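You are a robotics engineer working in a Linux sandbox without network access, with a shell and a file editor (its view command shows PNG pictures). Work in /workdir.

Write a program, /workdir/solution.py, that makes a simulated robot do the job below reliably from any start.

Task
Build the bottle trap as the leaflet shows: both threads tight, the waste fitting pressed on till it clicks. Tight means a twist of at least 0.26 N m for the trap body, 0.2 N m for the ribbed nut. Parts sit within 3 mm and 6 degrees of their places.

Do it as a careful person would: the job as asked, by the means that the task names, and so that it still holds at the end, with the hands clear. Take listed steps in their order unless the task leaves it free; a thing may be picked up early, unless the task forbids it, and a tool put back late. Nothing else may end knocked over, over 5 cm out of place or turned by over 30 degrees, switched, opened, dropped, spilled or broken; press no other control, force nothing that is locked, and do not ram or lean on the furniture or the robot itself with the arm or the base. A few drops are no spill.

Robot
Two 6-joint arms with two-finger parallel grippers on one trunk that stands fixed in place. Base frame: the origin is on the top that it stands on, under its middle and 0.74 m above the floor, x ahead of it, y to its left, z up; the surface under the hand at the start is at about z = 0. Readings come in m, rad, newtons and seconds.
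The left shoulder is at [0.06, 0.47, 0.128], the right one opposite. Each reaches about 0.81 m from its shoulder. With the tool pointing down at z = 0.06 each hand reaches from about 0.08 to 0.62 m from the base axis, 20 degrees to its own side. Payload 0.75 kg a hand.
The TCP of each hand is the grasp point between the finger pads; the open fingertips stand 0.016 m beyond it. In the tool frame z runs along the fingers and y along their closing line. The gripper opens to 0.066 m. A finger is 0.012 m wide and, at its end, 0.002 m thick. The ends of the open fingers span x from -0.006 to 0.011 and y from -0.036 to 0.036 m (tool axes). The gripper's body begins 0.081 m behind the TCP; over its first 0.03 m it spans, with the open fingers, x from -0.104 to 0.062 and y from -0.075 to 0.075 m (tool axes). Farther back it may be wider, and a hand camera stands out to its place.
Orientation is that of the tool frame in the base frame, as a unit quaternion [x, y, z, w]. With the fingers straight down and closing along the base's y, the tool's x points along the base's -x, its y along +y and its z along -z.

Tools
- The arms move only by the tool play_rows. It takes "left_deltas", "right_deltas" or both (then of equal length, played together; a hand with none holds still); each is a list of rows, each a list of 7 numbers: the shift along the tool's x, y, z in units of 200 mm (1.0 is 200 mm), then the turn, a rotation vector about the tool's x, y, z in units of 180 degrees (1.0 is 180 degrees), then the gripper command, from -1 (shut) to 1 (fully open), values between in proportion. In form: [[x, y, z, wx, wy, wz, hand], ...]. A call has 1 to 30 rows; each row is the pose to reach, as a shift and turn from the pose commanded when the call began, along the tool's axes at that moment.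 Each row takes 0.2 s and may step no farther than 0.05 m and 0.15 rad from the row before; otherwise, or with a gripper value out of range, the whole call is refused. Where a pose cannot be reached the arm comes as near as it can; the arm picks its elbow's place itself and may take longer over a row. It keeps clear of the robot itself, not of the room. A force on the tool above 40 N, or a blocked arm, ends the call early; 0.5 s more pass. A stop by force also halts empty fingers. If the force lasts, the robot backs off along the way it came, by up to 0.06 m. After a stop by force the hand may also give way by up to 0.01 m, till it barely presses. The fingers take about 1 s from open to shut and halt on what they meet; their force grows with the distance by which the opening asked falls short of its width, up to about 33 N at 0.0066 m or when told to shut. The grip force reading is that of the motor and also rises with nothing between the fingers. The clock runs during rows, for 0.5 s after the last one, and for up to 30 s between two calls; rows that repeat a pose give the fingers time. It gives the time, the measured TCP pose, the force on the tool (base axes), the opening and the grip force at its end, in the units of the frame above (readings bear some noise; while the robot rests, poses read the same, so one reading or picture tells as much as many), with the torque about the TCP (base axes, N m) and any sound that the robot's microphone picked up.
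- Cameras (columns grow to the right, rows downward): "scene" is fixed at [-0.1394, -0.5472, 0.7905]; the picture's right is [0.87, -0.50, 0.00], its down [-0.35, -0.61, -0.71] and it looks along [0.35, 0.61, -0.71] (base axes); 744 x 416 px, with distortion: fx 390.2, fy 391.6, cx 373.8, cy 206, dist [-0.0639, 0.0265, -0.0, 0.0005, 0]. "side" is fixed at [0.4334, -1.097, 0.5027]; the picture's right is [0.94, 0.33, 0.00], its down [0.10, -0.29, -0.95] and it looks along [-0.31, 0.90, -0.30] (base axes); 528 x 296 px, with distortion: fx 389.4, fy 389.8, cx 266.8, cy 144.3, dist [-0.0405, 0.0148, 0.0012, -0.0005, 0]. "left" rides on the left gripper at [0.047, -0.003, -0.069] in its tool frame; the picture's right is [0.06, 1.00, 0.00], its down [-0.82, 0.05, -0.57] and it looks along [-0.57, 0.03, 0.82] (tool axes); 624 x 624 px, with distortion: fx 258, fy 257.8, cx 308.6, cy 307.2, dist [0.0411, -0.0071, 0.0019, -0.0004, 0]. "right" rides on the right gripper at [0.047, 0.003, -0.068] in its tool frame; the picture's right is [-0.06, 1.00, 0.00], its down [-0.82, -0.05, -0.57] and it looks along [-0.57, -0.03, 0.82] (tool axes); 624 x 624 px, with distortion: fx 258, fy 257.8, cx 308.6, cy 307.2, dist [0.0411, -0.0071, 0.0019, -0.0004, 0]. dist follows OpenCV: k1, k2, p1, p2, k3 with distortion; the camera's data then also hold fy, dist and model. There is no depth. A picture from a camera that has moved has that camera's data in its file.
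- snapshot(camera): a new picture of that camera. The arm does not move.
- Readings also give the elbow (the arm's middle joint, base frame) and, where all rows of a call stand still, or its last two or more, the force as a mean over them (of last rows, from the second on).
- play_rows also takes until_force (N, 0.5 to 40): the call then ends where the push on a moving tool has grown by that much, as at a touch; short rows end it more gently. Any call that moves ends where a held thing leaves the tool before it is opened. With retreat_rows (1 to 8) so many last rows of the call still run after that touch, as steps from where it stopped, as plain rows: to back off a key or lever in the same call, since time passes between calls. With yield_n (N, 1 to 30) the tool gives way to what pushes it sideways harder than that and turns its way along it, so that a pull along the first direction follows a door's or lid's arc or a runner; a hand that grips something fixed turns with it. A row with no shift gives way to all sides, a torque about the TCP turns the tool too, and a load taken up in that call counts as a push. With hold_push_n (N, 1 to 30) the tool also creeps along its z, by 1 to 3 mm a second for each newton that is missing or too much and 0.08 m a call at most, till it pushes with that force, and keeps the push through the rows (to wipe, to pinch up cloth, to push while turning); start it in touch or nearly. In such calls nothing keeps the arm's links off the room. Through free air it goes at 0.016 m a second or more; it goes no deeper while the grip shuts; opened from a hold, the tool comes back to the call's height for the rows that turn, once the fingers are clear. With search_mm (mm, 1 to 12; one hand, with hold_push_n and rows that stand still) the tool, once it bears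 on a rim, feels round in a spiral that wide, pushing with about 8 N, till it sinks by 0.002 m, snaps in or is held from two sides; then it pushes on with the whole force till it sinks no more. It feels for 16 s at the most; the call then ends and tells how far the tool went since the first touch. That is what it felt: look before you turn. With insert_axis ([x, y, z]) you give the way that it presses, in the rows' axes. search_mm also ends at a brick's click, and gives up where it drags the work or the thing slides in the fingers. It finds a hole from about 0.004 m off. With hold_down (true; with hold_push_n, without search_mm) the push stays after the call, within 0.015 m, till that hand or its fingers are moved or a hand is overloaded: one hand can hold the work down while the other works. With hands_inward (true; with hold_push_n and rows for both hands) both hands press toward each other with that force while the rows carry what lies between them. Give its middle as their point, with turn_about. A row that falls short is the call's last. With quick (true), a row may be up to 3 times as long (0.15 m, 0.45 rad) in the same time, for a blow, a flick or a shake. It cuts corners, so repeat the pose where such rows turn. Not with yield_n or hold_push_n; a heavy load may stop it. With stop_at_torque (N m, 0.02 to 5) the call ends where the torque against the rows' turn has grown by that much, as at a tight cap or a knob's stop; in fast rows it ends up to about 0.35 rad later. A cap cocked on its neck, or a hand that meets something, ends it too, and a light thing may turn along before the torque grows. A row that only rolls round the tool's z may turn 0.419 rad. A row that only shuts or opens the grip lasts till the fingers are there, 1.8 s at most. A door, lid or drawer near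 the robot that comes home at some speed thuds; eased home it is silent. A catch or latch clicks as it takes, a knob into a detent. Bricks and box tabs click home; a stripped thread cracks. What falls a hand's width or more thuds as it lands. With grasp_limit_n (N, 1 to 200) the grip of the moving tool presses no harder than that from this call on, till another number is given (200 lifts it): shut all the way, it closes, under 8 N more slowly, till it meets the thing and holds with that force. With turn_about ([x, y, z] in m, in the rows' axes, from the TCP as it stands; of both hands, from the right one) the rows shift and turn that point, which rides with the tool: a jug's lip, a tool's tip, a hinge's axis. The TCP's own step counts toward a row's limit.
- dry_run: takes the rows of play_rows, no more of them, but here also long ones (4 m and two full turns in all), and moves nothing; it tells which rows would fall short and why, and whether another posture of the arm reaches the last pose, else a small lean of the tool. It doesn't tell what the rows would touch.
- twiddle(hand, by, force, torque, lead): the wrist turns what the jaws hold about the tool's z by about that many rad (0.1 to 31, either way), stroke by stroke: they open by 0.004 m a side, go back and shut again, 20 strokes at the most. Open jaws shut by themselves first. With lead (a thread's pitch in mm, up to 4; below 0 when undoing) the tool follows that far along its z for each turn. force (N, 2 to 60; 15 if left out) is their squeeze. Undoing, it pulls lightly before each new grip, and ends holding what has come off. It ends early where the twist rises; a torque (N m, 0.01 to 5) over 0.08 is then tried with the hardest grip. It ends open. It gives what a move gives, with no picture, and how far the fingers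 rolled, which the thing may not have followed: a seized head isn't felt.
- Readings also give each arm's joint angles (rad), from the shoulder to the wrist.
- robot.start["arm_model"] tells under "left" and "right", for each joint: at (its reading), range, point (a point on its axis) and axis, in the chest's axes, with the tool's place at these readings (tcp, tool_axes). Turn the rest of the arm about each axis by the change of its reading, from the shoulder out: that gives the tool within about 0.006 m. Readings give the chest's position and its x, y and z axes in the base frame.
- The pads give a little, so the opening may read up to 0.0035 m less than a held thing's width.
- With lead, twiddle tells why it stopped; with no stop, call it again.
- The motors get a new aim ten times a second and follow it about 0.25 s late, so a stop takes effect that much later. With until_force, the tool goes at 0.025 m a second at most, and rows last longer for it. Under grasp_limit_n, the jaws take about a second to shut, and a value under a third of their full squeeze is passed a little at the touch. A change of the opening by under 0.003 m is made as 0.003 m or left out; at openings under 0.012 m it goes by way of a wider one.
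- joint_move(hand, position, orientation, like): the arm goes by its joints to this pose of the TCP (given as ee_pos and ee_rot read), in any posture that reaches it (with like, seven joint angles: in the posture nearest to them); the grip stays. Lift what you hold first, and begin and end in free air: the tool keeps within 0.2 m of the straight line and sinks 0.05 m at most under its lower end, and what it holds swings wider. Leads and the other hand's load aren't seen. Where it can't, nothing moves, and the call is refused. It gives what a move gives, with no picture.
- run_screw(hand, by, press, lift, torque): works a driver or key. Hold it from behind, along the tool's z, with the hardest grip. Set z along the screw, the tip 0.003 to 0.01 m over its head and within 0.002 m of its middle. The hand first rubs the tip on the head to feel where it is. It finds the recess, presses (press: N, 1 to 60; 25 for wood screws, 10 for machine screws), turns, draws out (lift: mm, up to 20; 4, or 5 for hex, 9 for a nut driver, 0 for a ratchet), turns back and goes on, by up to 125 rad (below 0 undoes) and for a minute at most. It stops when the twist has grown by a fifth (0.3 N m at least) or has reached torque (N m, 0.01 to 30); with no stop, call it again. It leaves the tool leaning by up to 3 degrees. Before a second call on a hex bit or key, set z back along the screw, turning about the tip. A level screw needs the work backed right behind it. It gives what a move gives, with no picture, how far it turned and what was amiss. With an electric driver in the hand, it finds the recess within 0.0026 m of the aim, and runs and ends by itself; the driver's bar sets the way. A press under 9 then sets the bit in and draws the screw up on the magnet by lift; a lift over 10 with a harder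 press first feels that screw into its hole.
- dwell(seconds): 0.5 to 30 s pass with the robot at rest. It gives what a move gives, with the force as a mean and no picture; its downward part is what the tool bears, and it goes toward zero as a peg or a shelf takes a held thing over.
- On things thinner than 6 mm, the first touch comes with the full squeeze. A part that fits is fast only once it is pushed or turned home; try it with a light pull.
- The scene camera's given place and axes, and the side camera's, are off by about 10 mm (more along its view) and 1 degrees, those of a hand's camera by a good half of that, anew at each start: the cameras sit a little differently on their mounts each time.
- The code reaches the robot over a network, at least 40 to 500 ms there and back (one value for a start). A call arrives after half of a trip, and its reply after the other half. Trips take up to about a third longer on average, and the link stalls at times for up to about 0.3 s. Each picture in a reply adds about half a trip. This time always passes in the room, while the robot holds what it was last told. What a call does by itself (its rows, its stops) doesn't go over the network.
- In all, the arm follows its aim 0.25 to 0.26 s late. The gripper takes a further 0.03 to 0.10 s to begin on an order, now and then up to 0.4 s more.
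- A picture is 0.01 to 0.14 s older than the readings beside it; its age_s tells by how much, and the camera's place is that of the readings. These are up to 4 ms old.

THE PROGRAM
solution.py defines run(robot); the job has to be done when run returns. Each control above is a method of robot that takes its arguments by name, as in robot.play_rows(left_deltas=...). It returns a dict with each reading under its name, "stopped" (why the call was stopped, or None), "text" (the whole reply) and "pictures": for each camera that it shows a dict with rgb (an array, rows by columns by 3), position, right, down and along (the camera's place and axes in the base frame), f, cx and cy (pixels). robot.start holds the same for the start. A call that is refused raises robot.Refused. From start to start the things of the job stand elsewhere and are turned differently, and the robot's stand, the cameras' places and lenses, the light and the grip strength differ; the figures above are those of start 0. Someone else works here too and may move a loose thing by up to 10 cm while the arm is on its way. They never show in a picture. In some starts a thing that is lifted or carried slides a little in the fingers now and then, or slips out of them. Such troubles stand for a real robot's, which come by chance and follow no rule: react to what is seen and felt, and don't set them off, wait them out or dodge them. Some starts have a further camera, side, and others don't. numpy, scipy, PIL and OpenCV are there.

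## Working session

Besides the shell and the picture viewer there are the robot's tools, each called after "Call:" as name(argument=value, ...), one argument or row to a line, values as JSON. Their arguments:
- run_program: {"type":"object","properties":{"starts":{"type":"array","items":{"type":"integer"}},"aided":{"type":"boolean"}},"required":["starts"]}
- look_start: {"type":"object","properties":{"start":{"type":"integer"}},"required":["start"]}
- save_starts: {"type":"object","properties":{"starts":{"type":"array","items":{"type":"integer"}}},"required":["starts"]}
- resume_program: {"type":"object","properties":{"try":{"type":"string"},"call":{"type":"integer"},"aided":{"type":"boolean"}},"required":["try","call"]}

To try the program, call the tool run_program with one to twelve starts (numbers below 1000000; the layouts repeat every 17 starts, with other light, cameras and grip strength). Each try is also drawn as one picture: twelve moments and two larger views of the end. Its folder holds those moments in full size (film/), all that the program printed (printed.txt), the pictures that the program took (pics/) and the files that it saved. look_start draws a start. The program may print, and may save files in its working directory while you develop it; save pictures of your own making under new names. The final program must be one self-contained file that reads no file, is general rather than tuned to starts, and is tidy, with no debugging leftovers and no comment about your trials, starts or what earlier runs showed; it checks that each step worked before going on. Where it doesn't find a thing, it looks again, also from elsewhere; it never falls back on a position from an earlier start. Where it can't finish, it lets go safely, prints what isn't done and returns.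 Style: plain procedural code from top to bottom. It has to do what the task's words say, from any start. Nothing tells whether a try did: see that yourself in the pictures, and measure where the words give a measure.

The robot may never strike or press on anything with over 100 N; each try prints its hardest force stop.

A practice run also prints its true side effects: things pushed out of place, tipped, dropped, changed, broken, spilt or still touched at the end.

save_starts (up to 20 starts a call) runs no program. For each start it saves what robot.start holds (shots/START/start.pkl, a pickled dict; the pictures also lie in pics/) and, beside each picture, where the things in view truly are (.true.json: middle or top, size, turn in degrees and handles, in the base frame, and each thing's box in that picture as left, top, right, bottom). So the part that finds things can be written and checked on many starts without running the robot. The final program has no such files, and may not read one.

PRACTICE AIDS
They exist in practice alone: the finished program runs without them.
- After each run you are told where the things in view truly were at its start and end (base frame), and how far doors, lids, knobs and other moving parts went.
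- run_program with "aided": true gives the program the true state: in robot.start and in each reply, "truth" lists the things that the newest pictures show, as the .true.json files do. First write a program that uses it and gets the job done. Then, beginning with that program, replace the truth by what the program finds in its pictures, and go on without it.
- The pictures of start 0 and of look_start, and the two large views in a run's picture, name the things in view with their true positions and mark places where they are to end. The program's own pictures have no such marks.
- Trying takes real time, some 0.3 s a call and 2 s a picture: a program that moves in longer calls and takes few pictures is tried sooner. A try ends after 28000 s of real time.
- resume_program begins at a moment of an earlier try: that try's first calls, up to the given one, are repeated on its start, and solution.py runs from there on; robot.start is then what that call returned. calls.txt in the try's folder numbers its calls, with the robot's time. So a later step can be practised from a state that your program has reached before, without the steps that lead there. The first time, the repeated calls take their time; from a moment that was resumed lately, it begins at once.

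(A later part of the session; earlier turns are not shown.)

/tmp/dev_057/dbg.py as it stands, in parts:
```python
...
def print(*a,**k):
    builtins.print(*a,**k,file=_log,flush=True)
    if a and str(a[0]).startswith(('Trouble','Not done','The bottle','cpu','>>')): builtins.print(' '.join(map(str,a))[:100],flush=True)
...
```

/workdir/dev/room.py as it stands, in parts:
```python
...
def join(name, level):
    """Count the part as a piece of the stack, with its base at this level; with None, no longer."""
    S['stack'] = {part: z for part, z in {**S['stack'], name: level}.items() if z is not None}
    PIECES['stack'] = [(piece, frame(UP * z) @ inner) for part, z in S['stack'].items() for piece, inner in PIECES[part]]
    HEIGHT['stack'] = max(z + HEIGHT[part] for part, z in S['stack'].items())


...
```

Call:
run_program(
  starts=[109,110,111,112,113,114,115,116,117,118,119,120],
)

```text
start 109: the program ran to its end; ended at 1105 s after 685 calls; force stops 0; side effects: none; picture: runs/059_start109/film.png
truly, at the start (base frame, m): sediment cup middle [0.102, 0.025, 0.024], turned -92.0 degrees; sealing ring middle [0.053, 0.228, 0.014], turned -77.0 degrees; dip tube middle [0.138, 0.171, 0.067], turned 39.0 degrees; rubber washer middle [0.099, -0.167, 0.015], turned -102.0 degrees; waste strainer middle [0.227, -0.29, 0.021], turned 17.0 degrees; trap body middle [0.148, 0.317, 0.031], turned 66.0 degrees; ribbed nut middle [0.077, -0.276, 0.017], turned 3.0 degrees; waste fitting middle [0.195, -0.185, 0.027], turned -169.0 degrees; waste parts tray middle [0.158, -0.225, 0.007], turned -102.0 degrees; trap parts tray middle [0.121, 0.244, 0.009], turned -77.0 degrees
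truly, at the end (base frame, m): sediment cup middle [0.159, 0.004, 0.024], turned -147.0 degrees; sealing ring middle [0.16, 0.003, 0.038], turned -39.0 degrees; dip tube middle [0.159, 0.004, 0.111], turned 121.0 degrees; rubber washer middle [0.159, 0.004, 0.124], turned 164.0 degrees; waste strainer middle [0.158, 0.004, 0.198], turned -46.0 degrees; trap body middle [0.157, -0.01, 0.079], turned -97.0 degrees; ribbed nut middle [0.159, 0.004, 0.119], turned -104.0 degrees; waste fitting middle [0.159, 0.004, 0.174], turned 122.0 degrees; trap parts tray middle [0.121, 0.244, 0.009], turned -77.0 degrees; waste parts tray middle [0.158, -0.225, 0.007], turned -102.0 degrees
Trouble: the cup is not where it was
The bottle trap is built.
cpu 77

start 110: the program ran to its end; ended at 1273 s after 676 calls; force stops 0; side effects: none; picture: runs/059_start110/film.png
truly, at the start (base frame, m): sediment cup middle [0.183, -0.007, 0.024], turned 97.0 degrees; sealing ring middle [0.21, -0.285, 0.014], turned 64.0 degrees; dip tube middle [0.125, -0.174, 0.067], turned -27.0 degrees; rubber washer middle [0.251, 0.246, 0.015], turned 103.0 degrees; waste strainer middle [0.126, 0.32, 0.021], turned 168.0 degrees; trap body middle [0.054, -0.246, 0.029], turned 133.0 degrees; ribbed nut middle [0.222, 0.326, 0.017], turned 103.0 degrees; waste fitting middle [0.077, 0.202, 0.027], turned -129.0 degrees; waste parts tray middle [0.172, 0.274, 0.007], turned 103.0 degrees; trap parts tray middle [0.147, -0.254, 0.009], turned 64.0 degrees
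truly, at the end (base frame, m): sediment cup middle [0.168, 0.004, 0.024], turned 67.0 degrees; sealing ring middle [0.167, 0.004, 0.038], turned 111.0 degrees; dip tube middle [0.168, 0.004, 0.111], turned -119.0 degrees; rubber washer middle [0.168, 0.004, 0.124], turned 163.0 degrees; waste strainer middle [0.168, 0.004, 0.198], turned -97.0 degrees; trap body middle [0.169, 0.017, 0.079], turned 87.0 degrees; ribbed nut middle [0.168, 0.004, 0.119], turned 138.0 degrees; waste fitting middle [0.168, 0.004, 0.174], turned -27.0 degrees; waste parts tray middle [0.173, 0.274, 0.007], turned 103.0 degrees; trap parts tray middle [0.147, -0.254, 0.009], turned 64.0 degrees
The bottle trap is built.
cpu 74

start 111: the program ran to its end; ended at 1122 s after 705 calls; force stops 0; side effects: none; picture: runs/059_start111/film.png
truly, at the start (base frame, m): sediment cup middle [0.109, 0.034, 0.024], turned -104.0 degrees; sealing ring middle [0.083, 0.255, 0.014], turned -83.0 degrees; dip tube middle [0.194, 0.188, 0.067], turned 114.0 degrees; rubber washer middle [0.058, -0.183, 0.015], turned -84.0 degrees; waste strainer middle [0.218, -0.205, 0.021], turned 175.0 degrees; trap body middle [0.24, 0.295, 0.029], turned 66.0 degrees; ribbed nut middle [0.108, -0.291, 0.017], turned 112.0 degrees; waste fitting middle [0.13, -0.15, 0.027], turned 163.0 degrees; trap leaflet middle [0.452, 0.113, 0.133], turned -93.0 degrees; waste parts tray middle [0.132, -0.22, 0.007], turned -84.0 degrees; trap parts tray middle [0.152, 0.263, 0.009], turned -83.0 degrees
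truly, at the end (base frame, m): sediment cup middle [0.163, 0.002, 0.024], turned -51.0 degrees; sealing ring middle [0.164, 0.002, 0.038], turned 41.0 degrees; dip tube middle [0.162, 0.002, 0.111], turned -171.0 degrees; rubber washer middle [0.162, 0.002, 0.124], turned -165.0 degrees; waste strainer middle [0.161, 0.002, 0.198], turned 105.0 degrees; trap body middle [0.165, -0.011, 0.079], turned -80.0 degrees; ribbed nut middle [0.163, 0.002, 0.119], turned 4.0 degrees; waste fitting middle [0.162, 0.002, 0.174], turned 70.0 degrees; trap parts tray middle [0.152, 0.263, 0.009], turned -83.0 degrees; waste parts tray middle [0.132, -0.22, 0.007], turned -84.0 degrees
Trouble: the cup is not where it was
The bottle trap is built.
cpu 78

start 112: the program ran to its end; ended at 1170 s after 666 calls; force stops 0; side effects: none; picture: runs/059_start112/film.png
truly, at the start (base frame, m): sediment cup middle [0.1, 0.007, 0.024], turned -85.0 degrees; sealing ring middle [0.036, 0.223, 0.014], turned -105.0 degrees; dip tube middle [0.046, 0.304, 0.067], turned -54.0 degrees; rubber washer middle [0.066, -0.201, 0.015], turned -91.0 degrees; waste strainer middle [0.153, -0.294, 0.021], turned 180.0 degrees; trap body middle [0.147, 0.274, 0.031], turned 91.0 degrees; ribbed nut middle [0.242, -0.311, 0.017], turned 23.0 degrees; waste fitting middle [0.239, -0.19, 0.027], turned -32.0 degrees; waste parts tray middle [0.135, -0.247, 0.007], turned -91.0 degrees; trap leaflet middle [0.425, 0.081, 0.133], turned -84.0 degrees; trap parts tray middle [0.103, 0.205, 0.009], turned -105.0 degrees
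truly, at the end (base frame, m): sediment cup middle [0.162, 0.001, 0.024], turned 163.0 degrees; sealing ring middle [0.162, 0.001, 0.038], turned -127.0 degrees; dip tube middle [0.162, 0.001, 0.111], turned -102.0 degrees; rubber washer middle [0.162, 0.0, 0.124], turned 164.0 degrees; waste strainer middle [0.162, 0.0, 0.198], turned 107.0 degrees; trap body middle [0.164, -0.012, 0.079], turned -82.0 degrees; ribbed nut middle [0.162, 0.001, 0.119], turned -45.0 degrees; waste fitting middle [0.162, 0.001, 0.174], turned -105.0 degrees; waste parts tray middle [0.135, -0.247, 0.007], turned -91.0 degrees; trap parts tray middle [0.104, 0.205, 0.009], turned -105.0 degrees
The bottle trap is built.
cpu 96

start 113: the program ran to its end; ended at 1228 s after 762 calls; force stops 0; side effects: none; picture: runs/059_start113/film.png
truly, at the start (base frame, m): sediment cup middle [0.129, 0.036, 0.024], turned -97.0 degrees; sealing ring middle [0.057, 0.231, 0.014], turned -77.0 degrees; dip tube middle [0.169, 0.199, 0.067], turned -171.0 degrees; rubber washer middle [0.075, -0.192, 0.015], turned -95.0 degrees; waste strainer middle [0.19, -0.308, 0.021], turned -57.0 degrees; trap body middle [0.175, 0.311, 0.029], turned 40.0 degrees; ribbed nut middle [0.066, -0.299, 0.017], turned -62.0 degrees; waste fitting middle [0.217, -0.213, 0.027], turned -79.0 degrees; trap leaflet middle [0.411, -0.08, 0.133], turned -86.0 degrees; trap parts tray middle [0.126, 0.246, 0.009], turned -77.0 degrees; waste parts tray middle [0.141, -0.243, 0.007], turned -95.0 degrees
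truly, at the end (base frame, m): sediment cup middle [0.163, 0.005, 0.024], turned -144.0 degrees; sealing ring middle [0.162, 0.005, 0.038], turned -87.0 degrees; dip tube middle [0.163, 0.005, 0.111], turned -100.0 degrees; rubber washer middle [0.163, 0.005, 0.124], turned 162.0 degrees; waste strainer middle [0.164, 0.005, 0.198], turned -112.0 degrees; trap body middle [0.167, -0.007, 0.079], turned -73.0 degrees; ribbed nut middle [0.163, 0.005, 0.118], turned 175.0 degrees; waste fitting middle [0.163, 0.005, 0.174], turned -147.0 degrees; waste parts tray middle [0.141, -0.243, 0.007], turned -95.0 degrees; trap parts tray middle [0.126, 0.246, 0.009], turned -77.0 degrees
Trouble: the body is not where it was
The bottle trap is built.
cpu 95

start 114: the program ran to its end; ended at 1135 s after 708 calls; force stops 0; side effects: none; picture: runs/059_start114/film.png
truly, at the start (base frame, m): sediment cup middle [0.13, 0.019, 0.024], turned -114.0 degrees; sealing ring middle [0.093, 0.255, 0.014], turned -84.0 degrees; dip tube middle [0.175, 0.189, 0.067], turned -5.0 degrees; rubber washer middle [0.035, -0.174, 0.015], turned -97.0 degrees; waste strainer middle [0.156, -0.267, 0.021], turned 39.0 degrees; trap body middle [0.175, 0.336, 0.031], turned 114.0 degrees; ribbed nut middle [0.035, -0.26, 0.017], turned -97.0 degrees; waste fitting middle [0.119, -0.158, 0.027], turned 124.0 degrees; waste parts tray middle [0.099, -0.227, 0.007], turned -97.0 degrees; trap parts tray middle [0.163, 0.262, 0.009], turned -84.0 degrees; trap leaflet middle [0.449, 0.012, 0.133], turned -89.0 degrees
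truly, at the end (base frame, m): sediment cup middle [0.169, 0.003, 0.024], turned -141.0 degrees; sealing ring middle [0.17, 0.003, 0.038], turned -90.0 degrees; dip tube middle [0.17, 0.003, 0.111], turned 78.0 degrees; rubber washer middle [0.169, 0.003, 0.124], turned -154.0 degrees; waste strainer middle [0.169, 0.003, 0.198], turned -44.0 degrees; trap body middle [0.172, -0.01, 0.079], turned -79.0 degrees; ribbed nut middle [0.169, 0.003, 0.119], turned 137.0 degrees; waste fitting middle [0.17, 0.003, 0.174], turned 30.0 degrees; trap parts tray middle [0.163, 0.262, 0.009], turned -84.0 degrees; waste parts tray middle [0.099, -0.227, 0.007], turned -97.0 degrees
Trouble: the body is not where it was
The bottle trap is built.
cpu 83

start 115: the program ran to its end; ended at 1426 s after 745 calls; force stops 0; side effects: none; picture: runs/059_start115/film.png
truly, at the start (base frame, m): sediment cup middle [0.191, 0.017, 0.024], turned 108.0 degrees; sealing ring middle [0.28, -0.26, 0.014], turned 85.0 degrees; dip tube middle [0.258, -0.195, 0.067], turned 89.0 degrees; rubber washer middle [0.218, 0.205, 0.015], turned 87.0 degrees; waste strainer middle [0.106, 0.296, 0.021], turned 60.0 degrees; trap body middle [0.16, -0.277, 0.029], turned -43.0 degrees; ribbed nut middle [0.198, 0.308, 0.017], turned 90.0 degrees; waste fitting middle [0.136, 0.221, 0.027], turned 179.0 degrees; waste parts tray middle [0.15, 0.253, 0.007], turned 87.0 degrees; trap parts tray middle [0.21, -0.255, 0.009], turned 85.0 degrees
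truly, at the end (base frame, m): sediment cup middle [0.154, 0.004, 0.024], turned 107.0 degrees; sealing ring middle [0.155, 0.005, 0.038], turned -141.0 degrees; dip tube middle [0.154, 0.005, 0.111], turned 25.0 degrees; rubber washer middle [0.154, 0.005, 0.124], turned 136.0 degrees; waste strainer middle [0.153, 0.005, 0.198], turned 143.0 degrees; trap body middle [0.158, 0.017, 0.079], turned 75.0 degrees; ribbed nut middle [0.154, 0.004, 0.119], turned 134.0 degrees; waste fitting middle [0.154, 0.005, 0.174], turned -95.0 degrees; trap parts tray middle [0.21, -0.255, 0.009], turned 85.0 degrees; waste parts tray middle [0.15, 0.253, 0.007], turned 87.0 degrees
Trouble: the right arm was stopped: stopped in row 8 (right hand): the held thing left the tool; the
The bottle trap is built.
cpu 96

start 116: the program ran to its end; ended at 1181 s after 625 calls; force stops 0; side effects: none; picture: runs/059_start116/film.png
truly, at the start (base frame, m): sediment cup middle [0.108, 0.023, 0.024], turned -95.0 degrees; sealing ring middle [0.049, 0.209, 0.014], turned -65.0 degrees; dip tube middle [0.201, 0.276, 0.067], turned 33.0 degrees; rubber washer middle [0.03, -0.186, 0.015], turned -80.0 degrees; waste strainer middle [0.12, -0.273, 0.021], turned 14.0 degrees; trap body middle [0.124, 0.274, 0.043], turned -65.0 degrees; ribbed nut middle [0.054, -0.268, 0.017], turned -80.0 degrees; waste fitting middle [0.221, -0.231, 0.027], turned 15.0 degrees; trap leaflet middle [0.46, 0.03, 0.133], turned -88.0 degrees; waste parts tray middle [0.106, -0.218, 0.007], turned -80.0 degrees; trap parts tray middle [0.113, 0.239, 0.009], turned -65.0 degrees
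truly, at the end (base frame, m): sediment cup middle [0.163, 0.004, 0.024], turned -8.0 degrees; sealing ring middle [0.163, 0.004, 0.038], turned 32.0 degrees; dip tube middle [0.162, 0.004, 0.111], turned 92.0 degrees; rubber washer middle [0.162, 0.004, 0.124], turned -173.0 degrees; waste strainer middle [0.162, 0.003, 0.198], turned -68.0 degrees; trap body middle [0.167, -0.009, 0.079], turned -71.0 degrees; ribbed nut middle [0.163, 0.004, 0.119], turned 103.0 degrees; waste fitting middle [0.162, 0.004, 0.174], turned -59.0 degrees; trap parts tray middle [0.113, 0.239, 0.009], turned -65.0 degrees; waste parts tray middle [0.106, -0.218, 0.007], turned -80.0 degrees
The bottle trap is built.
cpu 88

start 117: the program ran to its end; ended at 1201 s after 719 calls; force stops 0; side effects: none; picture: runs/059_start117/film.png
truly, at the start (base frame, m): sediment cup middle [0.12, 0.002, 0.024], turned -109.0 degrees; sealing ring middle [0.055, 0.229, 0.014], turned -73.0 degrees; dip tube middle [0.212, 0.321, 0.067], turned -62.0 degrees; rubber washer middle [0.066, -0.195, 0.015], turned -102.0 degrees; waste strainer middle [0.205, -0.323, 0.021], turned -146.0 degrees; trap body middle [0.139, 0.282, 0.043], turned -73.0 degrees; ribbed nut middle [0.106, -0.269, 0.017], turned 163.0 degrees; waste fitting middle [0.219, -0.231, 0.027], turned -15.0 degrees; trap leaflet middle [0.412, 0.055, 0.133], turned -88.0 degrees; waste parts tray middle [0.125, -0.254, 0.007], turned -102.0 degrees; trap parts tray middle [0.123, 0.249, 0.009], turned -73.0 degrees
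truly, at the end (base frame, m): sediment cup middle [0.155, 0.002, 0.024], turned -93.0 degrees; sealing ring middle [0.155, 0.002, 0.038], turned 50.0 degrees; dip tube middle [0.154, 0.002, 0.111], turned -8.0 degrees; rubber washer middle [0.154, 0.002, 0.124], turned 159.0 degrees; waste strainer middle [0.154, 0.002, 0.198], turned 162.0 degrees; trap body middle [0.157, -0.011, 0.079], turned -79.0 degrees; ribbed nut middle [0.155, 0.002, 0.119], turned 66.0 degrees; waste fitting middle [0.154, 0.002, 0.174], turned -109.0 degrees; waste parts tray middle [0.125, -0.254, 0.007], turned -102.0 degrees; trap parts tray middle [0.122, 0.249, 0.009], turned -73.0 degrees
Trouble: the fitting is not where it was
The bottle trap is built.
cpu 73

start 118: the program ran to its end; ended at 1089 s after 689 calls; force stops 0; side effects: none; picture: runs/059_start118/film.png
truly, at the start (base frame, m): sediment cup middle [0.128, 0.032, 0.024], turned -86.0 degrees; sealing ring middle [0.033, 0.25, 0.014], turned -96.0 degrees; dip tube middle [0.211, 0.203, 0.067], turned -21.0 degrees; rubber washer middle [0.04, -0.177, 0.015], turned -88.0 degrees; waste strainer middle [0.167, -0.263, 0.021], turned -88.0 degrees; trap body middle [0.131, 0.267, 0.043], turned -96.0 degrees; ribbed nut middle [0.018, -0.296, 0.017], turned -131.0 degrees; waste fitting middle [0.22, -0.148, 0.027], turned 151.0 degrees; waste parts tray middle [0.111, -0.22, 0.007], turned -88.0 degrees; trap leaflet middle [0.441, 0.082, 0.133], turned -81.0 degrees; trap parts tray middle [0.103, 0.243, 0.009], turned -96.0 degrees
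truly, at the end (base frame, m): sediment cup middle [0.161, 0.004, 0.024], turned -6.0 degrees; sealing ring middle [0.161, 0.005, 0.038], turned -117.0 degrees; dip tube middle [0.161, 0.005, 0.111], turned 49.0 degrees; rubber washer middle [0.161, 0.005, 0.124], turned 169.0 degrees; waste strainer middle [0.161, 0.005, 0.198], turned -161.0 degrees; trap body middle [0.165, -0.009, 0.079], turned -71.0 degrees; ribbed nut middle [0.161, 0.004, 0.119], turned 102.0 degrees; waste fitting middle [0.161, 0.005, 0.174], turned 79.0 degrees; trap parts tray middle [0.103, 0.243, 0.009], turned -96.0 degrees; waste parts tray middle [0.111, -0.221, 0.007], turned -88.0 degrees
The bottle trap is built.
cpu 73

start 119: the program ran to its end; ended at 1408 s after 765 calls; force stops 0; side effects: none; picture: runs/059_start119/film.png
truly, at the start (base frame, m): sediment cup middle [0.134, 0.017, 0.024], turned -98.0 degrees; sealing ring middle [0.096, 0.225, 0.014], turned -82.0 degrees; dip tube middle [0.245, 0.207, 0.067], turned -82.0 degrees; rubber washer middle [0.055, -0.188, 0.015], turned -82.0 degrees; waste strainer middle [0.192, -0.259, 0.021], turned -82.0 degrees; trap body middle [0.237, 0.322, 0.031], turned 144.0 degrees; ribbed nut middle [0.107, -0.266, 0.017], turned -85.0 degrees; waste fitting middle [0.221, -0.172, 0.027], turned 136.0 degrees; trap leaflet middle [0.467, 0.053, 0.133], turned -86.0 degrees; trap parts tray middle [0.165, 0.235, 0.009], turned -82.0 degrees; waste parts tray middle [0.131, -0.222, 0.007], turned -82.0 degrees
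truly, at the end (base frame, m): sediment cup middle [0.168, -0.003, 0.024], turned 87.0 degrees; sealing ring middle [0.167, -0.003, 0.038], turned -140.0 degrees; dip tube middle [0.168, -0.003, 0.111], turned -18.0 degrees; rubber washer middle [0.168, -0.003, 0.124], turned 161.0 degrees; waste strainer middle [0.168, -0.002, 0.198], turned -154.0 degrees; trap body middle [0.17, -0.016, 0.079], turned -80.0 degrees; ribbed nut middle [0.168, -0.003, 0.118], turned 172.0 degrees; waste fitting middle [0.168, -0.003, 0.174], turned 32.0 degrees; trap parts tray middle [0.165, 0.235, 0.009], turned -82.0 degrees; waste parts tray middle [0.131, -0.222, 0.007], turned -82.0 degrees
Trouble: the fitting is not where it was
The bottle trap is built.
cpu 90

start 120: the program ran to its end; ended at 1057 s after 645 calls; force stops 0; side effects: none; picture: runs/059_start120/film.png
truly, at the start (base frame, m): sediment cup middle [0.13, 0.022, 0.024], turned -118.0 degrees; sealing ring middle [0.088, 0.196, 0.014], turned -75.0 degrees; dip tube middle [0.266, 0.191, 0.067], turned 166.0 degrees; rubber washer middle [0.072, -0.211, 0.015], turned -75.0 degrees; waste strainer middle [0.185, -0.273, 0.021], turned -108.0 degrees; trap body middle [0.173, 0.246, 0.043], turned -75.0 degrees; ribbed nut middle [0.103, -0.291, 0.017], turned -75.0 degrees; waste fitting middle [0.199, -0.183, 0.027], turned -75.0 degrees; trap leaflet middle [0.481, -0.027, 0.133], turned -92.0 degrees; trap parts tray middle [0.156, 0.213, 0.009], turned -75.0 degrees; waste parts tray middle [0.151, -0.237, 0.007], turned -75.0 degrees
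truly, at the end (base frame, m): sediment cup middle [0.168, 0.002, 0.024], turned -41.0 degrees; sealing ring middle [0.168, 0.002, 0.038], turned 23.0 degrees; dip tube middle [0.168, 0.002, 0.111], turned -131.0 degrees; rubber washer middle [0.168, 0.002, 0.124], turned 162.0 degrees; waste strainer middle [0.167, 0.001, 0.198], turned 179.0 degrees; trap body middle [0.173, -0.011, 0.079], turned -70.0 degrees; ribbed nut middle [0.168, 0.002, 0.119], turned -171.0 degrees; waste fitting middle [0.168, 0.002, 0.174], turned -149.0 degrees; waste parts tray middle [0.151, -0.237, 0.007], turned -75.0 degrees; trap parts tray middle [0.156, 0.213, 0.009], turned -75.0 degrees
The bottle trap is built.
cpu 76
```

```bash
cd /workdir/runs; for r in 059_start*; do echo == $r; grep -E "^[-0-9.]+:[-0-9.]+|heard" $r/log.txt | sed -E 's/   gauge.*//' | cut -c1-330; done
```

```text
== 059_start109
0.00:0.14 -0.10:0.05 -0.20:0.07 -0.30:0.06 -0.40:0.08 -0.50:0.04 -0.60:0.08 -0.70:0.08 -0.80:0.13 -0.90:0.12 -1.00:0.06 -1.10:0.06 -1.20:0.06 -1.30:0.11 -1.40:0.09 -1.50:0.07 -1.60:0.06 -1.70:0.11 -1.80:0.09 -1.90:0.11 -2.00:0.04 -2.10:0.12 -2.20:0.12 -2.30:0.07 -2.40:0.10 -2.50:0.06 -2.60:0.08 -2.70:0.08 -2.80:0.02 -2.90:0.08 -
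9.51:0.07 8.51:0.08 7.51:0.09 6.51:0.08 5.51:0.08 4.81:0.03 
3.81:0.11 2.81:0.09 1.81:0.11 0.81:0.06 0.00:0.07 -0.10:0.09 -0.20:0.08 -0.30:0.10 -0.40:0.11 -0.50:0.06 -0.60:0.11 -0.70:0.09 -0.80:0.09 -0.89:0.11 
-0.99:0.08 -1.09:0.06 -1.19:0.14 -1.29:0.07 -1.39:0.07 -1.49:0.08 -1.59:0.03 -1.69:0.05 -1.79:0.04 -1.89:0.09 -1.99:0.19 -2.09:0.23 -2.13:0.35 -2.17:0.30 -2.21:0.38 -2.25:0.41 -2.29:0.45 -2.33:0.39 -2.37:0.42 -2.41:0.26 -2.45:0.28 -2.49:0.42 -2.53:0.64 
   ! 625 play_rows heard: snap
== 059_start110
0.00:0.10 -0.10:0.07 -0.20:0.05 -0.30:0.10 -0.40:0.09 -0.50:0.08 -0.60:0.09 -0.70:0.07 -0.80:0.10 -0.90:0.07 -1.00:0.08 -1.10:0.12 -1.20:0.08 -1.30:0.07 -1.40:0.13 -1.50:0.07 -1.60:0.11 -1.70:0.12 -1.80:0.08 -1.90:0.10 -2.00:0.09 -2.10:0.08 -2.20:0.05 -2.30:0.06 -2.40:0.06 -2.50:0.08 -2.60:0.06 -2.70:0.06 -2.80:0.11 -2.90:0.08 -
9.50:0.08 8.50:0.12 7.50:0.09 6.50:0.07 5.50:0.04 4.81:0.05 
3.81:0.13 2.81:0.17 1.81:0.09 0.81:0.10 0.00:0.05 -0.10:0.09 -0.20:0.15 -0.30:0.16 -0.40:0.14 -0.50:0.15 -0.60:0.15 -0.70:0.08 -0.80:0.04 -0.89:0.07 
-0.99:0.14 -1.09:0.13 -1.19:0.12 -1.29:0.14 -1.39:0.14 -1.49:0.10 -1.59:0.09 -1.69:0.14 -1.79:0.10 -1.89:0.17 -1.99:0.21 -2.03:0.24 -2.07:0.31 -2.11:0.34 -2.15:0.38 -2.19:0.36 -2.23:0.41 -2.27:0.45 -2.31:0.50 -2.35:0.42 -2.39:0.48 -2.43:0.89 
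   ! 612 play_rows heard: snap
== 059_start111
0.00:0.11 -0.10:0.11 -0.20:0.07 -0.30:0.08 -0.40:0.10 -0.50:0.06 -0.60:0.04 -0.70:0.09 -0.80:0.08 -0.90:0.08 -1.00:0.11 -1.10:0.08 -1.20:0.08 -1.30:0.08 -1.40:0.11 -1.50:0.08 -1.60:0.07 -1.70:0.08 -1.80:0.10 -1.90:0.08 -2.00:0.09 -2.10:0.07 -2.20:0.11 -2.30:0.07 -2.40:0.10 -2.50:0.08 -2.60:0.15 -2.70:0.12 -2.80:0.10 -2.90:0.10 -
10.52:0.06 9.52:0.10 8.52:0.17 7.52:0.09 6.52:0.09 5.81:0.02 
4.81:0.10 3.81:0.13 2.81:0.07 1.81:0.13 0.81:0.09 0.11:0.13 
0.00:0.17 -0.10:0.11 -0.20:0.17 -0.30:0.05 -0.40:0.06 -0.50:0.08 -0.60:0.10 -0.70:0.11 -0.80:0.07 -0.90:0.06 -1.00:0.19 -1.10:0.29 -1.14:0.37 -1.18:0.43 -1.22:0.44 -1.26:0.47 -1.30:0.46 -1.34:0.80 
   ! 640 play_rows heard: snap
== 059_start112
0.00:0.07 -0.10:0.11 -0.20:0.10 -0.30:0.08 -0.40:0.06 -0.50:0.11 -0.60:0.07 -0.70:0.11 -0.80:0.09 -0.90:0.06 -1.00:0.11 -1.10:0.09 -1.20:0.11 -1.30:0.07 -1.40:0.13 -1.50:0.12 -1.60:0.11 -1.70:0.07 -1.80:0.07 -1.90:0.13 -2.00:0.09 -2.10:0.09 -2.20:0.04 -2.30:0.07 -2.40:0.06 -2.50:0.08 -2.60:0.07 -2.70:0.08 -2.80:0.07 -2.90:0.11 -
10.52:0.08 9.52:0.10 8.52:0.11 7.52:0.15 6.52:0.12 5.81:0.08 
4.81:0.06 3.81:0.14 2.81:0.08 1.81:0.09 0.81:0.08 0.11:0.05 
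0.00:0.05 -0.10:0.12 -0.20:0.14 -0.30:0.14 -0.40:0.10 -0.50:0.08 -0.60:0.10 -0.70:0.08 -0.80:0.08 -0.90:0.14 -1.00:0.24 -1.04:0.25 -1.08:0.31 -1.12:0.32 -1.16:0.39 -1.20:0.28 -1.24:0.35 -1.28:0.36 -1.32:0.41 -1.36:0.43 -1.40:0.42 -1.44:0.38 -1.48:0.48 -1.52:0.58 
   ! 605 play_rows heard: snap
== 059_start113
0.00:0.09 -0.10:0.11 -0.20:0.12 -0.30:0.12 -0.40:0.08 -0.50:0.07 -0.60:0.11 -0.70:0.10 -0.80:0.06 -0.90:0.11 -1.00:0.06 -1.10:0.12 -1.20:0.10 -1.30:0.07 -1.40:0.04 -1.50:0.06 -1.60:0.09 -1.70:0.07 -1.80:0.06 -1.90:0.07 -2.00:0.08 -2.10:0.07 -2.20:0.05 -2.30:0.07 -2.40:0.07 -2.50:0.10 -2.60:0.05 -2.70:0.10 -2.80:0.08 -2.90:0.10 -
10.51:0.10 9.51:0.11 8.51:0.12 7.51:0.09 6.51:0.13 5.80:0.15 
4.80:0.04 3.80:0.08 2.80:0.09 1.80:0.13 0.80:0.14 0.10:0.13 
0.00:0.08 -0.10:0.12 -0.20:0.12 -0.30:0.07 -0.40:0.14 -0.50:0.10 -0.60:0.08 -0.70:0.12 -0.80:0.09 -0.90:0.25 -0.94:0.22 -0.98:0.24 -1.02:0.33 -1.06:0.32 -1.10:0.38 -1.14:0.40 -1.18:0.44 -1.22:0.44 -1.26:0.40 -1.30:0.46 -1.34:0.18 -1.44:0.86 
   ! 696 play_rows heard: snap
== 059_start114
0.00:0.07 -0.10:0.11 -0.20:0.10 -0.30:0.08 -0.40:0.13 -0.50:0.08 -0.60:0.09 -0.70:0.06 -0.80:0.10 -0.90:0.05 -1.00:0.09 -1.10:0.05 -1.20:0.08 -1.30:0.07 -1.40:0.08 -1.50:0.11 -1.60:0.09 -1.70:0.10 -1.80:0.10 -1.90:0.09 -2.00:0.10 -2.10:0.06 -2.20:0.12 -2.30:0.08 -2.40:0.12 -2.50:0.03 -2.60:0.07 -2.70:0.07 -2.80:0.10 -2.90:0.11 -
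9.49:0.11 8.49:0.10 7.49:0.07 6.49:0.09 5.49:0.05 4.78:0.05 
3.78:0.14 2.78:0.08 1.78:0.07 0.78:0.08 0.00:0.11 -0.10:0.08 -0.20:0.11 -0.30:0.11 -0.40:0.17 -0.50:0.06 -0.60:0.08 -0.70:0.08 -0.80:0.08 -0.90:0.09 
-1.00:0.11 -1.10:0.13 -1.20:0.11 -1.30:0.07 -1.40:0.09 -1.50:0.08 -1.60:0.03 -1.70:0.08 -1.80:0.09 -1.90:0.10 -2.00:0.13 -2.10:0.05 -2.20:0.30 -2.24:0.35 -2.28:0.30 -2.32:0.35 -2.36:0.43 -2.40:0.38 -2.44:0.43 -2.48:0.60 
   ! 649 play_rows heard: snap
== 059_start115
-0.20:0.08 -0.30:0.05 -0.40:0.12 -0.50:0.11 -0.60:0.09 -0.70:0.11 -0.80:0.07 -0.90:0.09 -1.00:0.11 -1.10:0.08 -1.20:0.12 -1.30:0.12 -1.40:0.06 -1.50:0.08 -1.60:0.14 -1.70:0.07 -1.80:0.09 -1.90:0.08 -2.00:0.10 -2.10:0.08 -2.20:0.07 -2.30:0.07 -2.40:0.09 -2.50:0.06 -2.60:0.08 -2.70:0.07 -2.80:0.07 -2.90:0.10 -3.00:0.07 -3.10:0.08 
10.16:0.11 9.16:0.10 8.16:0.11 7.16:0.13 6.16:0.09 5.46:0.11 
4.46:0.06 3.46:0.11 2.46:0.11 1.46:0.11 0.46:0.09 0.00:0.10 -0.10:0.07 -0.20:0.05 
-0.30:0.07 -0.40:0.07 -0.50:0.10 -0.60:0.09 -0.70:0.05 -0.80:0.08 -0.90:0.08 -1.00:0.11 -1.10:0.07 -1.20:0.17 -1.30:0.26 -1.34:0.20 -1.44:0.32 -1.48:0.30 -1.52:0.38 -1.56:0.40 -1.60:0.38 -1.64:0.40 -1.68:0.39 -1.72:0.40 -1.76:0.59 
   ! 681 play_rows heard: snap
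== 059_start116
-0.31:0.08 -0.41:0.11 -0.51:0.07 -0.61:0.06 -0.71:0.07 -0.81:0.05 -0.91:0.09 -1.01:0.07 -1.11:0.07 -1.21:0.08 -1.31:0.11 -1.41:0.05 -1.51:0.05 -1.61:0.09 -1.71:0.09 -1.81:0.13 -1.91:0.10 -2.01:0.08 -2.11:0.10 -2.21:0.10 -2.31:0.05 -2.41:0.13 -2.51:0.09 -2.61:0.07 -2.71:0.04 -2.81:0.11 -2.91:0.06 -3.01:0.10 -3.11:0.12 -3.21:0.12 
10.52:0.12 9.52:0.04 8.52:0.11 7.52:0.08 6.52:0.05 5.81:0.08 
4.81:0.07 3.81:0.03 2.81:0.03 1.81:0.14 0.81:0.13 0.11:0.06 
0.00:0.09 -0.10:0.08 -0.20:0.09 -0.30:0.08 -0.40:0.10 -0.50:0.07 -0.60:0.06 -0.70:0.09 -0.80:0.12 -0.90:0.19 -1.00:0.24 -1.04:0.29 -1.08:0.28 -1.12:0.34 -1.16:0.37 -1.20:0.06 -1.30:0.42 -1.34:0.45 -1.38:0.67 
   ! 559 play_rows heard: snap
== 059_start117
0.07:0.04 -0.03:0.08 -0.13:0.08 -0.23:0.11 -0.33:0.07 -0.43:0.09 -0.53:0.05 -0.63:0.09 -0.73:0.05 -0.83:0.07 -0.93:0.09 -1.03:0.09 -1.13:0.08 -1.23:0.12 -1.33:0.11 -1.43:0.07 -1.53:0.06 -1.63:0.06 -1.73:0.12 -1.83:0.10 -1.93:0.08 -2.03:0.07 -2.13:0.08 -2.23:0.08 -2.33:0.08 -2.43:0.09 -2.53:0.07 -2.63:0.06 -2.73:0.08 -2.83:0.05 -
10.02:0.15 9.02:0.09 8.02:0.07 7.02:0.13 6.02:0.11 5.31:0.11 
4.31:0.12 3.31:0.12 2.31:0.11 1.31:0.10 0.31:0.09 0.00:0.12 -0.10:0.08 -0.20:0.15 -0.30:0.16 -0.40:0.09 
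-0.50:0.06 -0.60:0.08 -0.70:0.11 -0.80:0.12 -0.90:0.06 -1.00:0.09 -1.10:0.11 -1.20:0.14 -1.30:0.21 -1.34:0.23 -1.38:0.23 -1.42:0.29 -1.46:0.35 -1.50:0.36 -1.54:0.38 -1.58:0.46 -1.62:0.48 -1.66:0.46 -1.70:0.46 -1.74:0.85 
   ! 654 play_rows heard: snap
== 059_start118
0.00:0.09 -0.10:0.06 -0.20:0.09 -0.30:0.07 -0.40:0.14 -0.50:0.07 -0.60:0.08 -0.70:0.08 -0.80:0.09 -0.90:0.14 -1.00:0.16 -1.10:0.08 -1.20:0.08 -1.30:0.10 -1.40:0.10 -1.50:0.12 -1.60:0.08 -1.70:0.11 -1.80:0.11 -1.90:0.10 -2.00:0.08 -2.10:0.09 -2.20:0.07 -2.30:0.08 -2.40:0.09 -2.50:0.08 -2.60:0.10 -2.70:0.12 -2.80:0.08 -2.90:0.05 -
9.20:0.15 8.20:0.06 7.20:0.10 6.20:0.09 5.20:0.13 4.49:0.06 
3.49:0.10 2.49:-0.01 1.49:0.09 0.49:0.09 0.00:0.07 -0.10:0.03 -0.20:0.08 -0.30:0.15 -0.40:0.12 -0.50:0.14 -0.60:0.13 -0.70:0.11 -0.80:0.08 -0.90:0.12 -1.00:0.03 -1.10:0.08 -1.20:0.03 
-1.30:0.08 -1.40:0.01 -1.50:0.07 -1.60:0.12 -1.70:0.13 -1.80:0.08 -1.90:0.11 -2.00:0.14 -2.10:0.06 -2.20:0.18 -2.30:0.08 -2.40:0.00 -2.50:0.26 -2.54:0.34 -2.58:0.35 -2.62:0.34 -2.66:0.37 -2.70:0.39 -2.74:0.46 -2.78:0.47 -2.82:0.69 
   ! 620 play_rows heard: snap
== 059_start119
0.00:0.06 -0.10:0.06 -0.20:0.09 -0.30:0.09 -0.40:0.13 -0.50:0.07 -0.60:0.10 -0.70:0.06 -0.80:0.09 -0.90:0.08 -1.00:0.07 -1.10:0.10 -1.20:0.08 -1.30:0.10 -1.40:0.05 -1.50:0.12 -1.60:0.09 -1.70:0.09 -1.80:0.10 -1.90:0.09 -2.00:0.09 -2.10:0.08 -2.20:0.11 -2.30:0.10 -2.40:0.09 -2.50:0.14 -2.60:0.09 -2.70:0.11 -2.80:0.11 -2.90:0.11 -
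10.02:0.12 9.02:0.09 8.02:0.11 7.02:0.13 6.02:0.11 5.32:0.15 
4.32:0.06 3.32:0.06 2.32:0.15 1.32:0.14 0.32:0.10 0.00:0.09 -0.10:0.10 -0.20:0.08 -0.30:0.11 -0.39:0.09 
-0.49:0.12 -0.59:0.07 -0.69:0.11 -0.79:0.10 -0.89:0.07 -0.99:0.15 -1.09:0.09 -1.19:0.13 -1.29:0.13 -1.39:0.15 -1.49:0.23 -1.53:0.29 -1.57:0.33 -1.61:0.28 -1.65:0.37 -1.69:0.42 -1.73:0.43 -1.77:0.42 -1.81:0.11 -1.91:0.22 -1.95:0.76 
   ! 700 play_rows heard: snap
== 059_start120
0.00:0.07 -0.10:0.09 -0.20:0.09 -0.30:0.06 -0.40:0.07 -0.50:0.04 -0.60:0.04 -0.70:0.08 -0.80:0.10 -0.90:0.10 -1.00:0.11 -1.10:0.11 -1.20:0.10 -1.30:0.10 -1.40:0.15 -1.50:0.11 -1.60:0.07 -1.70:0.10 -1.80:0.12 -1.90:0.06 -2.00:0.05 -2.10:0.07 -2.20:0.08 -2.30:0.10 -2.40:0.08 -2.50:0.10 -2.60:0.08 -2.70:0.11 -2.80:0.10 -2.90:0.11 -
10.52:0.09 9.52:0.03 8.52:0.10 7.52:0.15 6.52:0.06 5.81:0.14 
4.81:0.09 3.81:0.07 2.81:0.08 1.81:0.07 0.81:0.12 0.10:0.12 
0.00:0.07 -0.10:0.09 -0.20:0.10 -0.30:0.07 -0.40:0.11 -0.50:0.12 -0.60:0.10 -0.70:0.14 -0.80:0.09 -0.90:0.24 -0.94:0.20 -1.04:0.30 -1.08:0.36 -1.12:0.35 -1.16:0.41 -1.20:0.43 -1.24:0.45 -1.28:0.49 -1.32:0.62 
   ! 581 play_rows heard: snap
```

View /workdir/runs/059_start115/film.png

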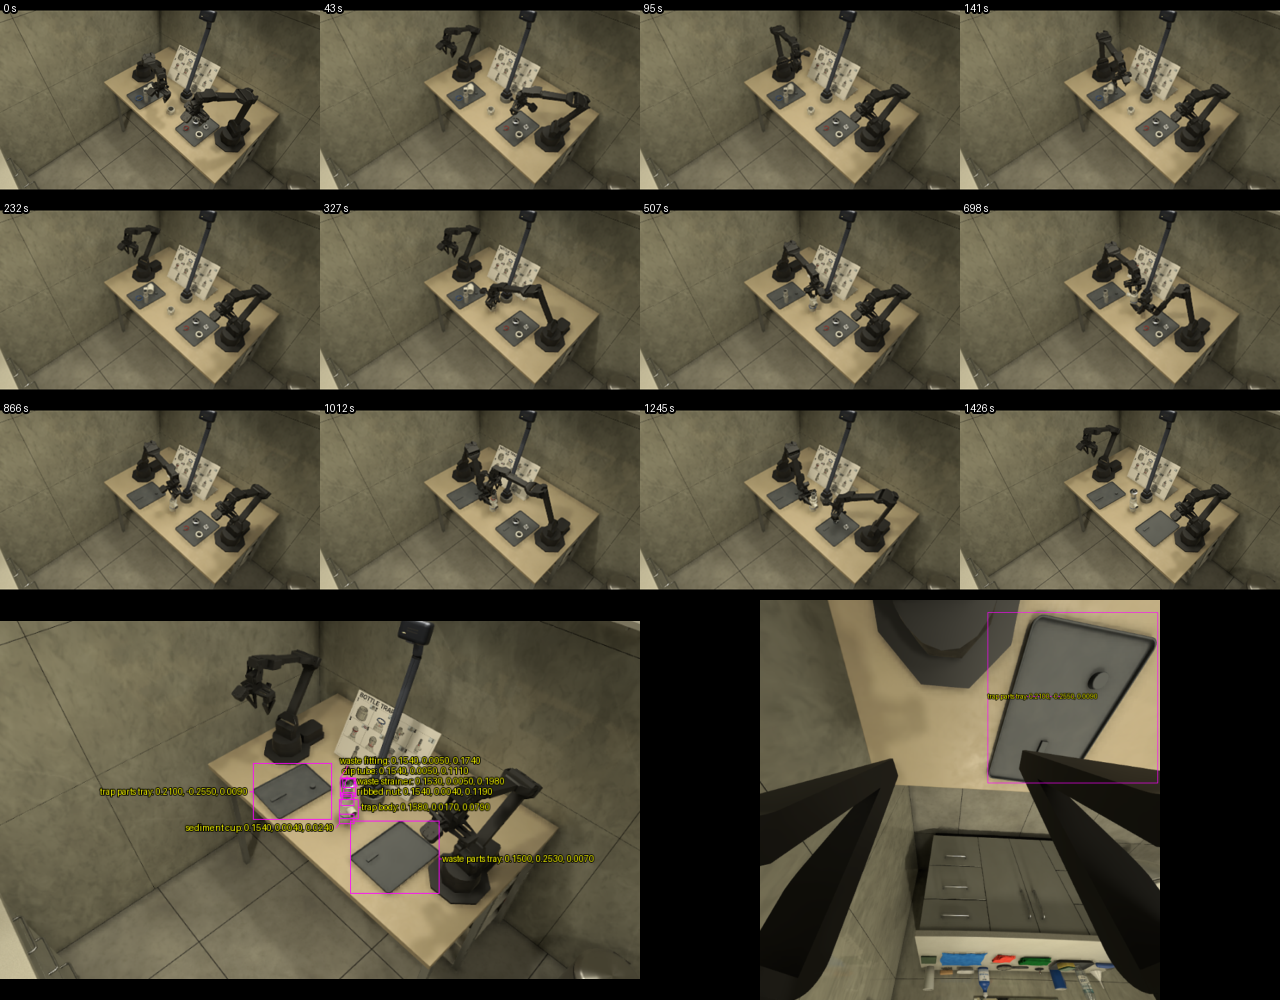

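```bash
cd /workdir/runs; for r in 059_start*; do echo == $r; python3 - $r <<'EOF'
import sys,re
for l in open(sys.argv[1]+'/log.txt'):
    m=re.findall(r'(-?\d+\.\d\d):(-?\d\.\d\d)',l)
    if len(m)>28: print(len(m),' '.join(a+':'+b for a,b in m[-16:]))
EOF
done; grep -c crack 05*/log.txt | grep -v ":0"; grep -B12 -A25 "^Trouble" 059_start115/log.txt | cut -c1-200
```

```text
== 059_start109
35 -1.90:0.11 -2.00:0.04 -2.10:0.12 -2.20:0.12 -2.30:0.07 -2.40:0.10 -2.50:0.06 -2.60:0.08 -2.70:0.08 -2.80:0.02 -2.90:0.08 -3.00:0.06 -3.10:0.09 -3.20:0.07 -3.30:0.39 -3.34:0.70
== 059_start110
38 -2.20:0.05 -2.30:0.06 -2.40:0.06 -2.50:0.08 -2.60:0.06 -2.70:0.06 -2.80:0.11 -2.90:0.08 -3.00:0.10 -3.10:0.10 -3.20:0.09 -3.30:0.07 -3.40:0.08 -3.50:0.08 -3.60:0.15 -3.70:0.70
== 059_start111
41 -2.50:0.08 -2.60:0.15 -2.70:0.12 -2.80:0.10 -2.90:0.10 -3.00:0.11 -3.10:0.11 -3.20:0.11 -3.30:0.07 -3.40:0.07 -3.50:0.10 -3.60:0.13 -3.70:0.11 -3.80:0.07 -3.90:0.13 -4.00:0.69
== 059_start112
43 -2.70:0.08 -2.80:0.07 -2.90:0.11 -3.00:0.08 -3.10:0.05 -3.20:0.08 -3.30:0.10 -3.40:0.10 -3.50:0.08 -3.60:0.08 -3.70:0.09 -3.80:0.07 -3.90:0.08 -4.00:0.52 -4.04:0.56 -4.08:0.63
== 059_start113
45 -2.90:0.10 -3.00:0.07 -3.10:0.09 -3.20:0.15 -3.30:0.11 -3.40:0.03 -3.50:0.08 -3.60:0.07 -3.70:0.14 -3.80:0.11 -3.90:0.07 -4.00:0.11 -4.10:0.45 -4.14:0.50 -4.18:0.54 -4.22:0.60
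== 059_start114
38 -2.20:0.12 -2.30:0.08 -2.40:0.12 -2.50:0.03 -2.60:0.07 -2.70:0.07 -2.80:0.10 -2.90:0.11 -3.00:0.09 -3.10:0.06 -3.20:0.08 -3.30:0.04 -3.40:0.09 -3.50:0.54 -3.54:0.50 -3.58:0.70
== 059_start115
42 -2.80:0.07 -2.90:0.10 -3.00:0.07 -3.10:0.08 -3.20:0.10 -3.30:0.09 -3.40:0.08 -3.50:0.06 -3.60:0.09 -3.70:0.06 -3.80:0.10 -3.90:0.08 -4.00:0.11 -4.10:0.13 -4.20:0.50 -4.24:0.59
== 059_start116
42 -2.91:0.06 -3.01:0.10 -3.11:0.12 -3.21:0.12 -3.31:0.09 -3.41:0.11 -3.51:0.08 -3.61:0.09 -3.71:0.05 -3.81:0.07 -3.91:0.08 -4.01:0.11 -4.11:0.08 -4.21:0.15 -4.31:0.16 -4.41:0.74
== 059_start117
33 -1.63:0.06 -1.73:0.12 -1.83:0.10 -1.93:0.08 -2.03:0.07 -2.13:0.08 -2.23:0.08 -2.33:0.08 -2.43:0.09 -2.53:0.07 -2.63:0.06 -2.73:0.08 -2.83:0.05 -2.93:0.07 -3.03:0.10 -3.13:0.72
== 059_start118
38 -2.20:0.07 -2.30:0.08 -2.40:0.09 -2.50:0.08 -2.60:0.10 -2.70:0.12 -2.80:0.08 -2.90:0.05 -3.00:0.08 -3.10:0.07 -3.20:0.08 -3.30:0.07 -3.40:0.08 -3.50:0.08 -3.60:0.08 -3.70:0.62
== 059_start119
38 -2.20:0.11 -2.30:0.10 -2.40:0.09 -2.50:0.14 -2.60:0.09 -2.70:0.11 -2.80:0.11 -2.90:0.11 -3.00:0.10 -3.10:0.08 -3.20:0.08 -3.30:0.12 -3.40:0.08 -3.50:0.13 -3.60:0.54 -3.64:0.73
== 059_start120
41 -2.50:0.10 -2.60:0.08 -2.70:0.11 -2.80:0.10 -2.90:0.11 -3.00:0.10 -3.10:0.08 -3.20:0.09 -3.30:0.08 -3.40:0.08 -3.50:0.09 -3.60:0.09 -3.70:0.05 -3.80:0.07 -3.90:0.10 -4.00:0.60
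#251 493s shut right p [206.9 -97.3  81.4] z [0.2 0.3] q5 -0.03 F [-2.9, -4.5, -0.5] T [0.26, -0.16, 0.05] w 0.038 g 32.7
   held body [ 0.8  0.7 80.9] tilt [ 0.  -0.6] moved [0.7 0.7 0.1] w 0.038 0.56
   held body [ 1.1  0.6 80.8] tilt [-0.4 -0.5] moved [ 0.3 -0.1 -0.1] w 0.0377 0.51
   sight stack [164.6  -0.6   0.9] moved [-0.4 -0.   0.2] tilt [0. 0.] 0.67
   entered 0.1 0.1
   rests 0.1
#263 513s  right p [165.2  -0.1 127.7] z [ 0.2 -0.4] q5 0.01 F [-0.2, 5.3, 0.0] T [-0.31, 0.03, -0.04] w 0.0377 g 32.8
#265 518s rolled right p [164.4  -1.9 125.5] z [-0. -1.] q5 2.84 F [-4.2, -13.0, 13.4] T [0.44, 0.01, 0.04] w 0.0376 g 32.3
   gauge body [164.6  -1.6  44.7] moved [ 0.  -1.1 -2.2] 0.59 False
#277 547s rolled right p [164.   -2.3 122. ] z [-0.5 -1.2] q5 2.84 F [0.7, 3.8, 16.8] T [0.05, 0.05, 0.06] w 0.0378 g 33.1
   gauge body [163.7  -3.3  41.8] moved [-0.8 -1.6 -2.8] 0.62 False
   ! 288 play_rows stopped in row 8 (right hand): the held thing left the tool; the commanded pose is now the measured one
Trouble: the right arm was stopped: stopped in row 8 (right hand): the held thing left the tool; the commanded pose is now the measured one
      at screw_on_body > rise > line > follow > play call 288
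  sought stack [162.8   7.7   0.8] 1.0 0.67 5
   sight stack [162.8   7.2   1.2] moved [ 0.  -0.5  0.3] tilt [0. 0.] 0.51
   gauge body [162.6   7.   42.1] moved [-0.1 -0.2 -0. ] 0.62 False
   side [162.1   9.2  69.8] moved [-0.8  0.3 -0.9] tilt [0.1 0. ] 0.73 room 15.0
   side miss [-0.3 -0.3 -1. ]
#343 698s steady left p [162.8   8.1  86.6] z [ 12.3 -55.6] q5 0.03 F [0.5, 3.7, 0.1] T [-0.55, -0.08, -0.09] w 0.0525 g 32.6
-0.20:0.08 -0.30:0.05 -0.40:0.12 -0.50:0.11 -0.60:0.09 -0.70:0.11 -0.80:0.07 -0.90:0.09 -1.00:0.11 -1.10:0.08 -1.20:0.12 -1.30:0.12 -1.40:0.06 -1.50:0.08 -1.60:0.14 -1.70:0.07 -1.80:0.09 -1.90:0.08 -2
   held stack [  0.    0.  121.4] tilt [ 0.3 -0. ] moved [0.  0.  0.4] w 0.038 0.5
   place stack [165.   0.   0.] -60 cost -24.1
   held stack [  0.7  -0.1 121.3] tilt [-0.  0.] moved [ 0.6 -0.1 -0.1] w 0.038 0.54
   sight stack [163.7   1.7   0.2] moved [ 0.4 -0.1  0.2] tilt [0. 0.] 0.51
   gauge body [163.7   1.6  40.4] moved [ 0.  -0.   0.2] 0.5 False
CHECKPOINT 3 call 413 sim 814 00:40:11
   grip right tube yaw -3 z [ 0.  0. -1.] pitch 0 cost 0.1 None
   grip right tube yaw -3 z [ 0.  0. -1.] pitch 0 cost 0.1 None
   sight tube [ 269.1 -195.8    4. ] moved [ 0.  -0.  -0.2] tilt [0. 0.] 0.64
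   sight tube [ 268.8 -195.6    4.1] moved [-0.3  0.1  0. ] tilt [0. 0.] 0.63
#429 838s shut right p [ 268.7 -195.5   98.8] z [-0.2 -0.2] q5 0.05 F [-0.5, -0.9, -0.3] T [0.24, -0.14, -0.02] w 0.0304 g 32.7
   held tube [ 0.5  0.1 94.7] tilt [-0.1 -0.1] moved [0.8 0.1 0.3] w 0.0304 0.6
   held tube [ 0.2 -0.2 94.8] tilt [0.  0.1] moved [-0.3 -0.2  0.1] w 0.0304 0.65
   sight stack [163.4   1.8   0.2] moved [-0.3  0.1  0. ] tilt [0. 0.] 0.55
   entered -0.8 60.2
   rests -0.3
#443 866s  right p [163.4   2.3 143.7] z [-0.1  0.2] q5 1.57 F [4.0, 21.6, 1.8] T [-0.33, 0.0, -0.04] w 0.0303 g 33.1
```

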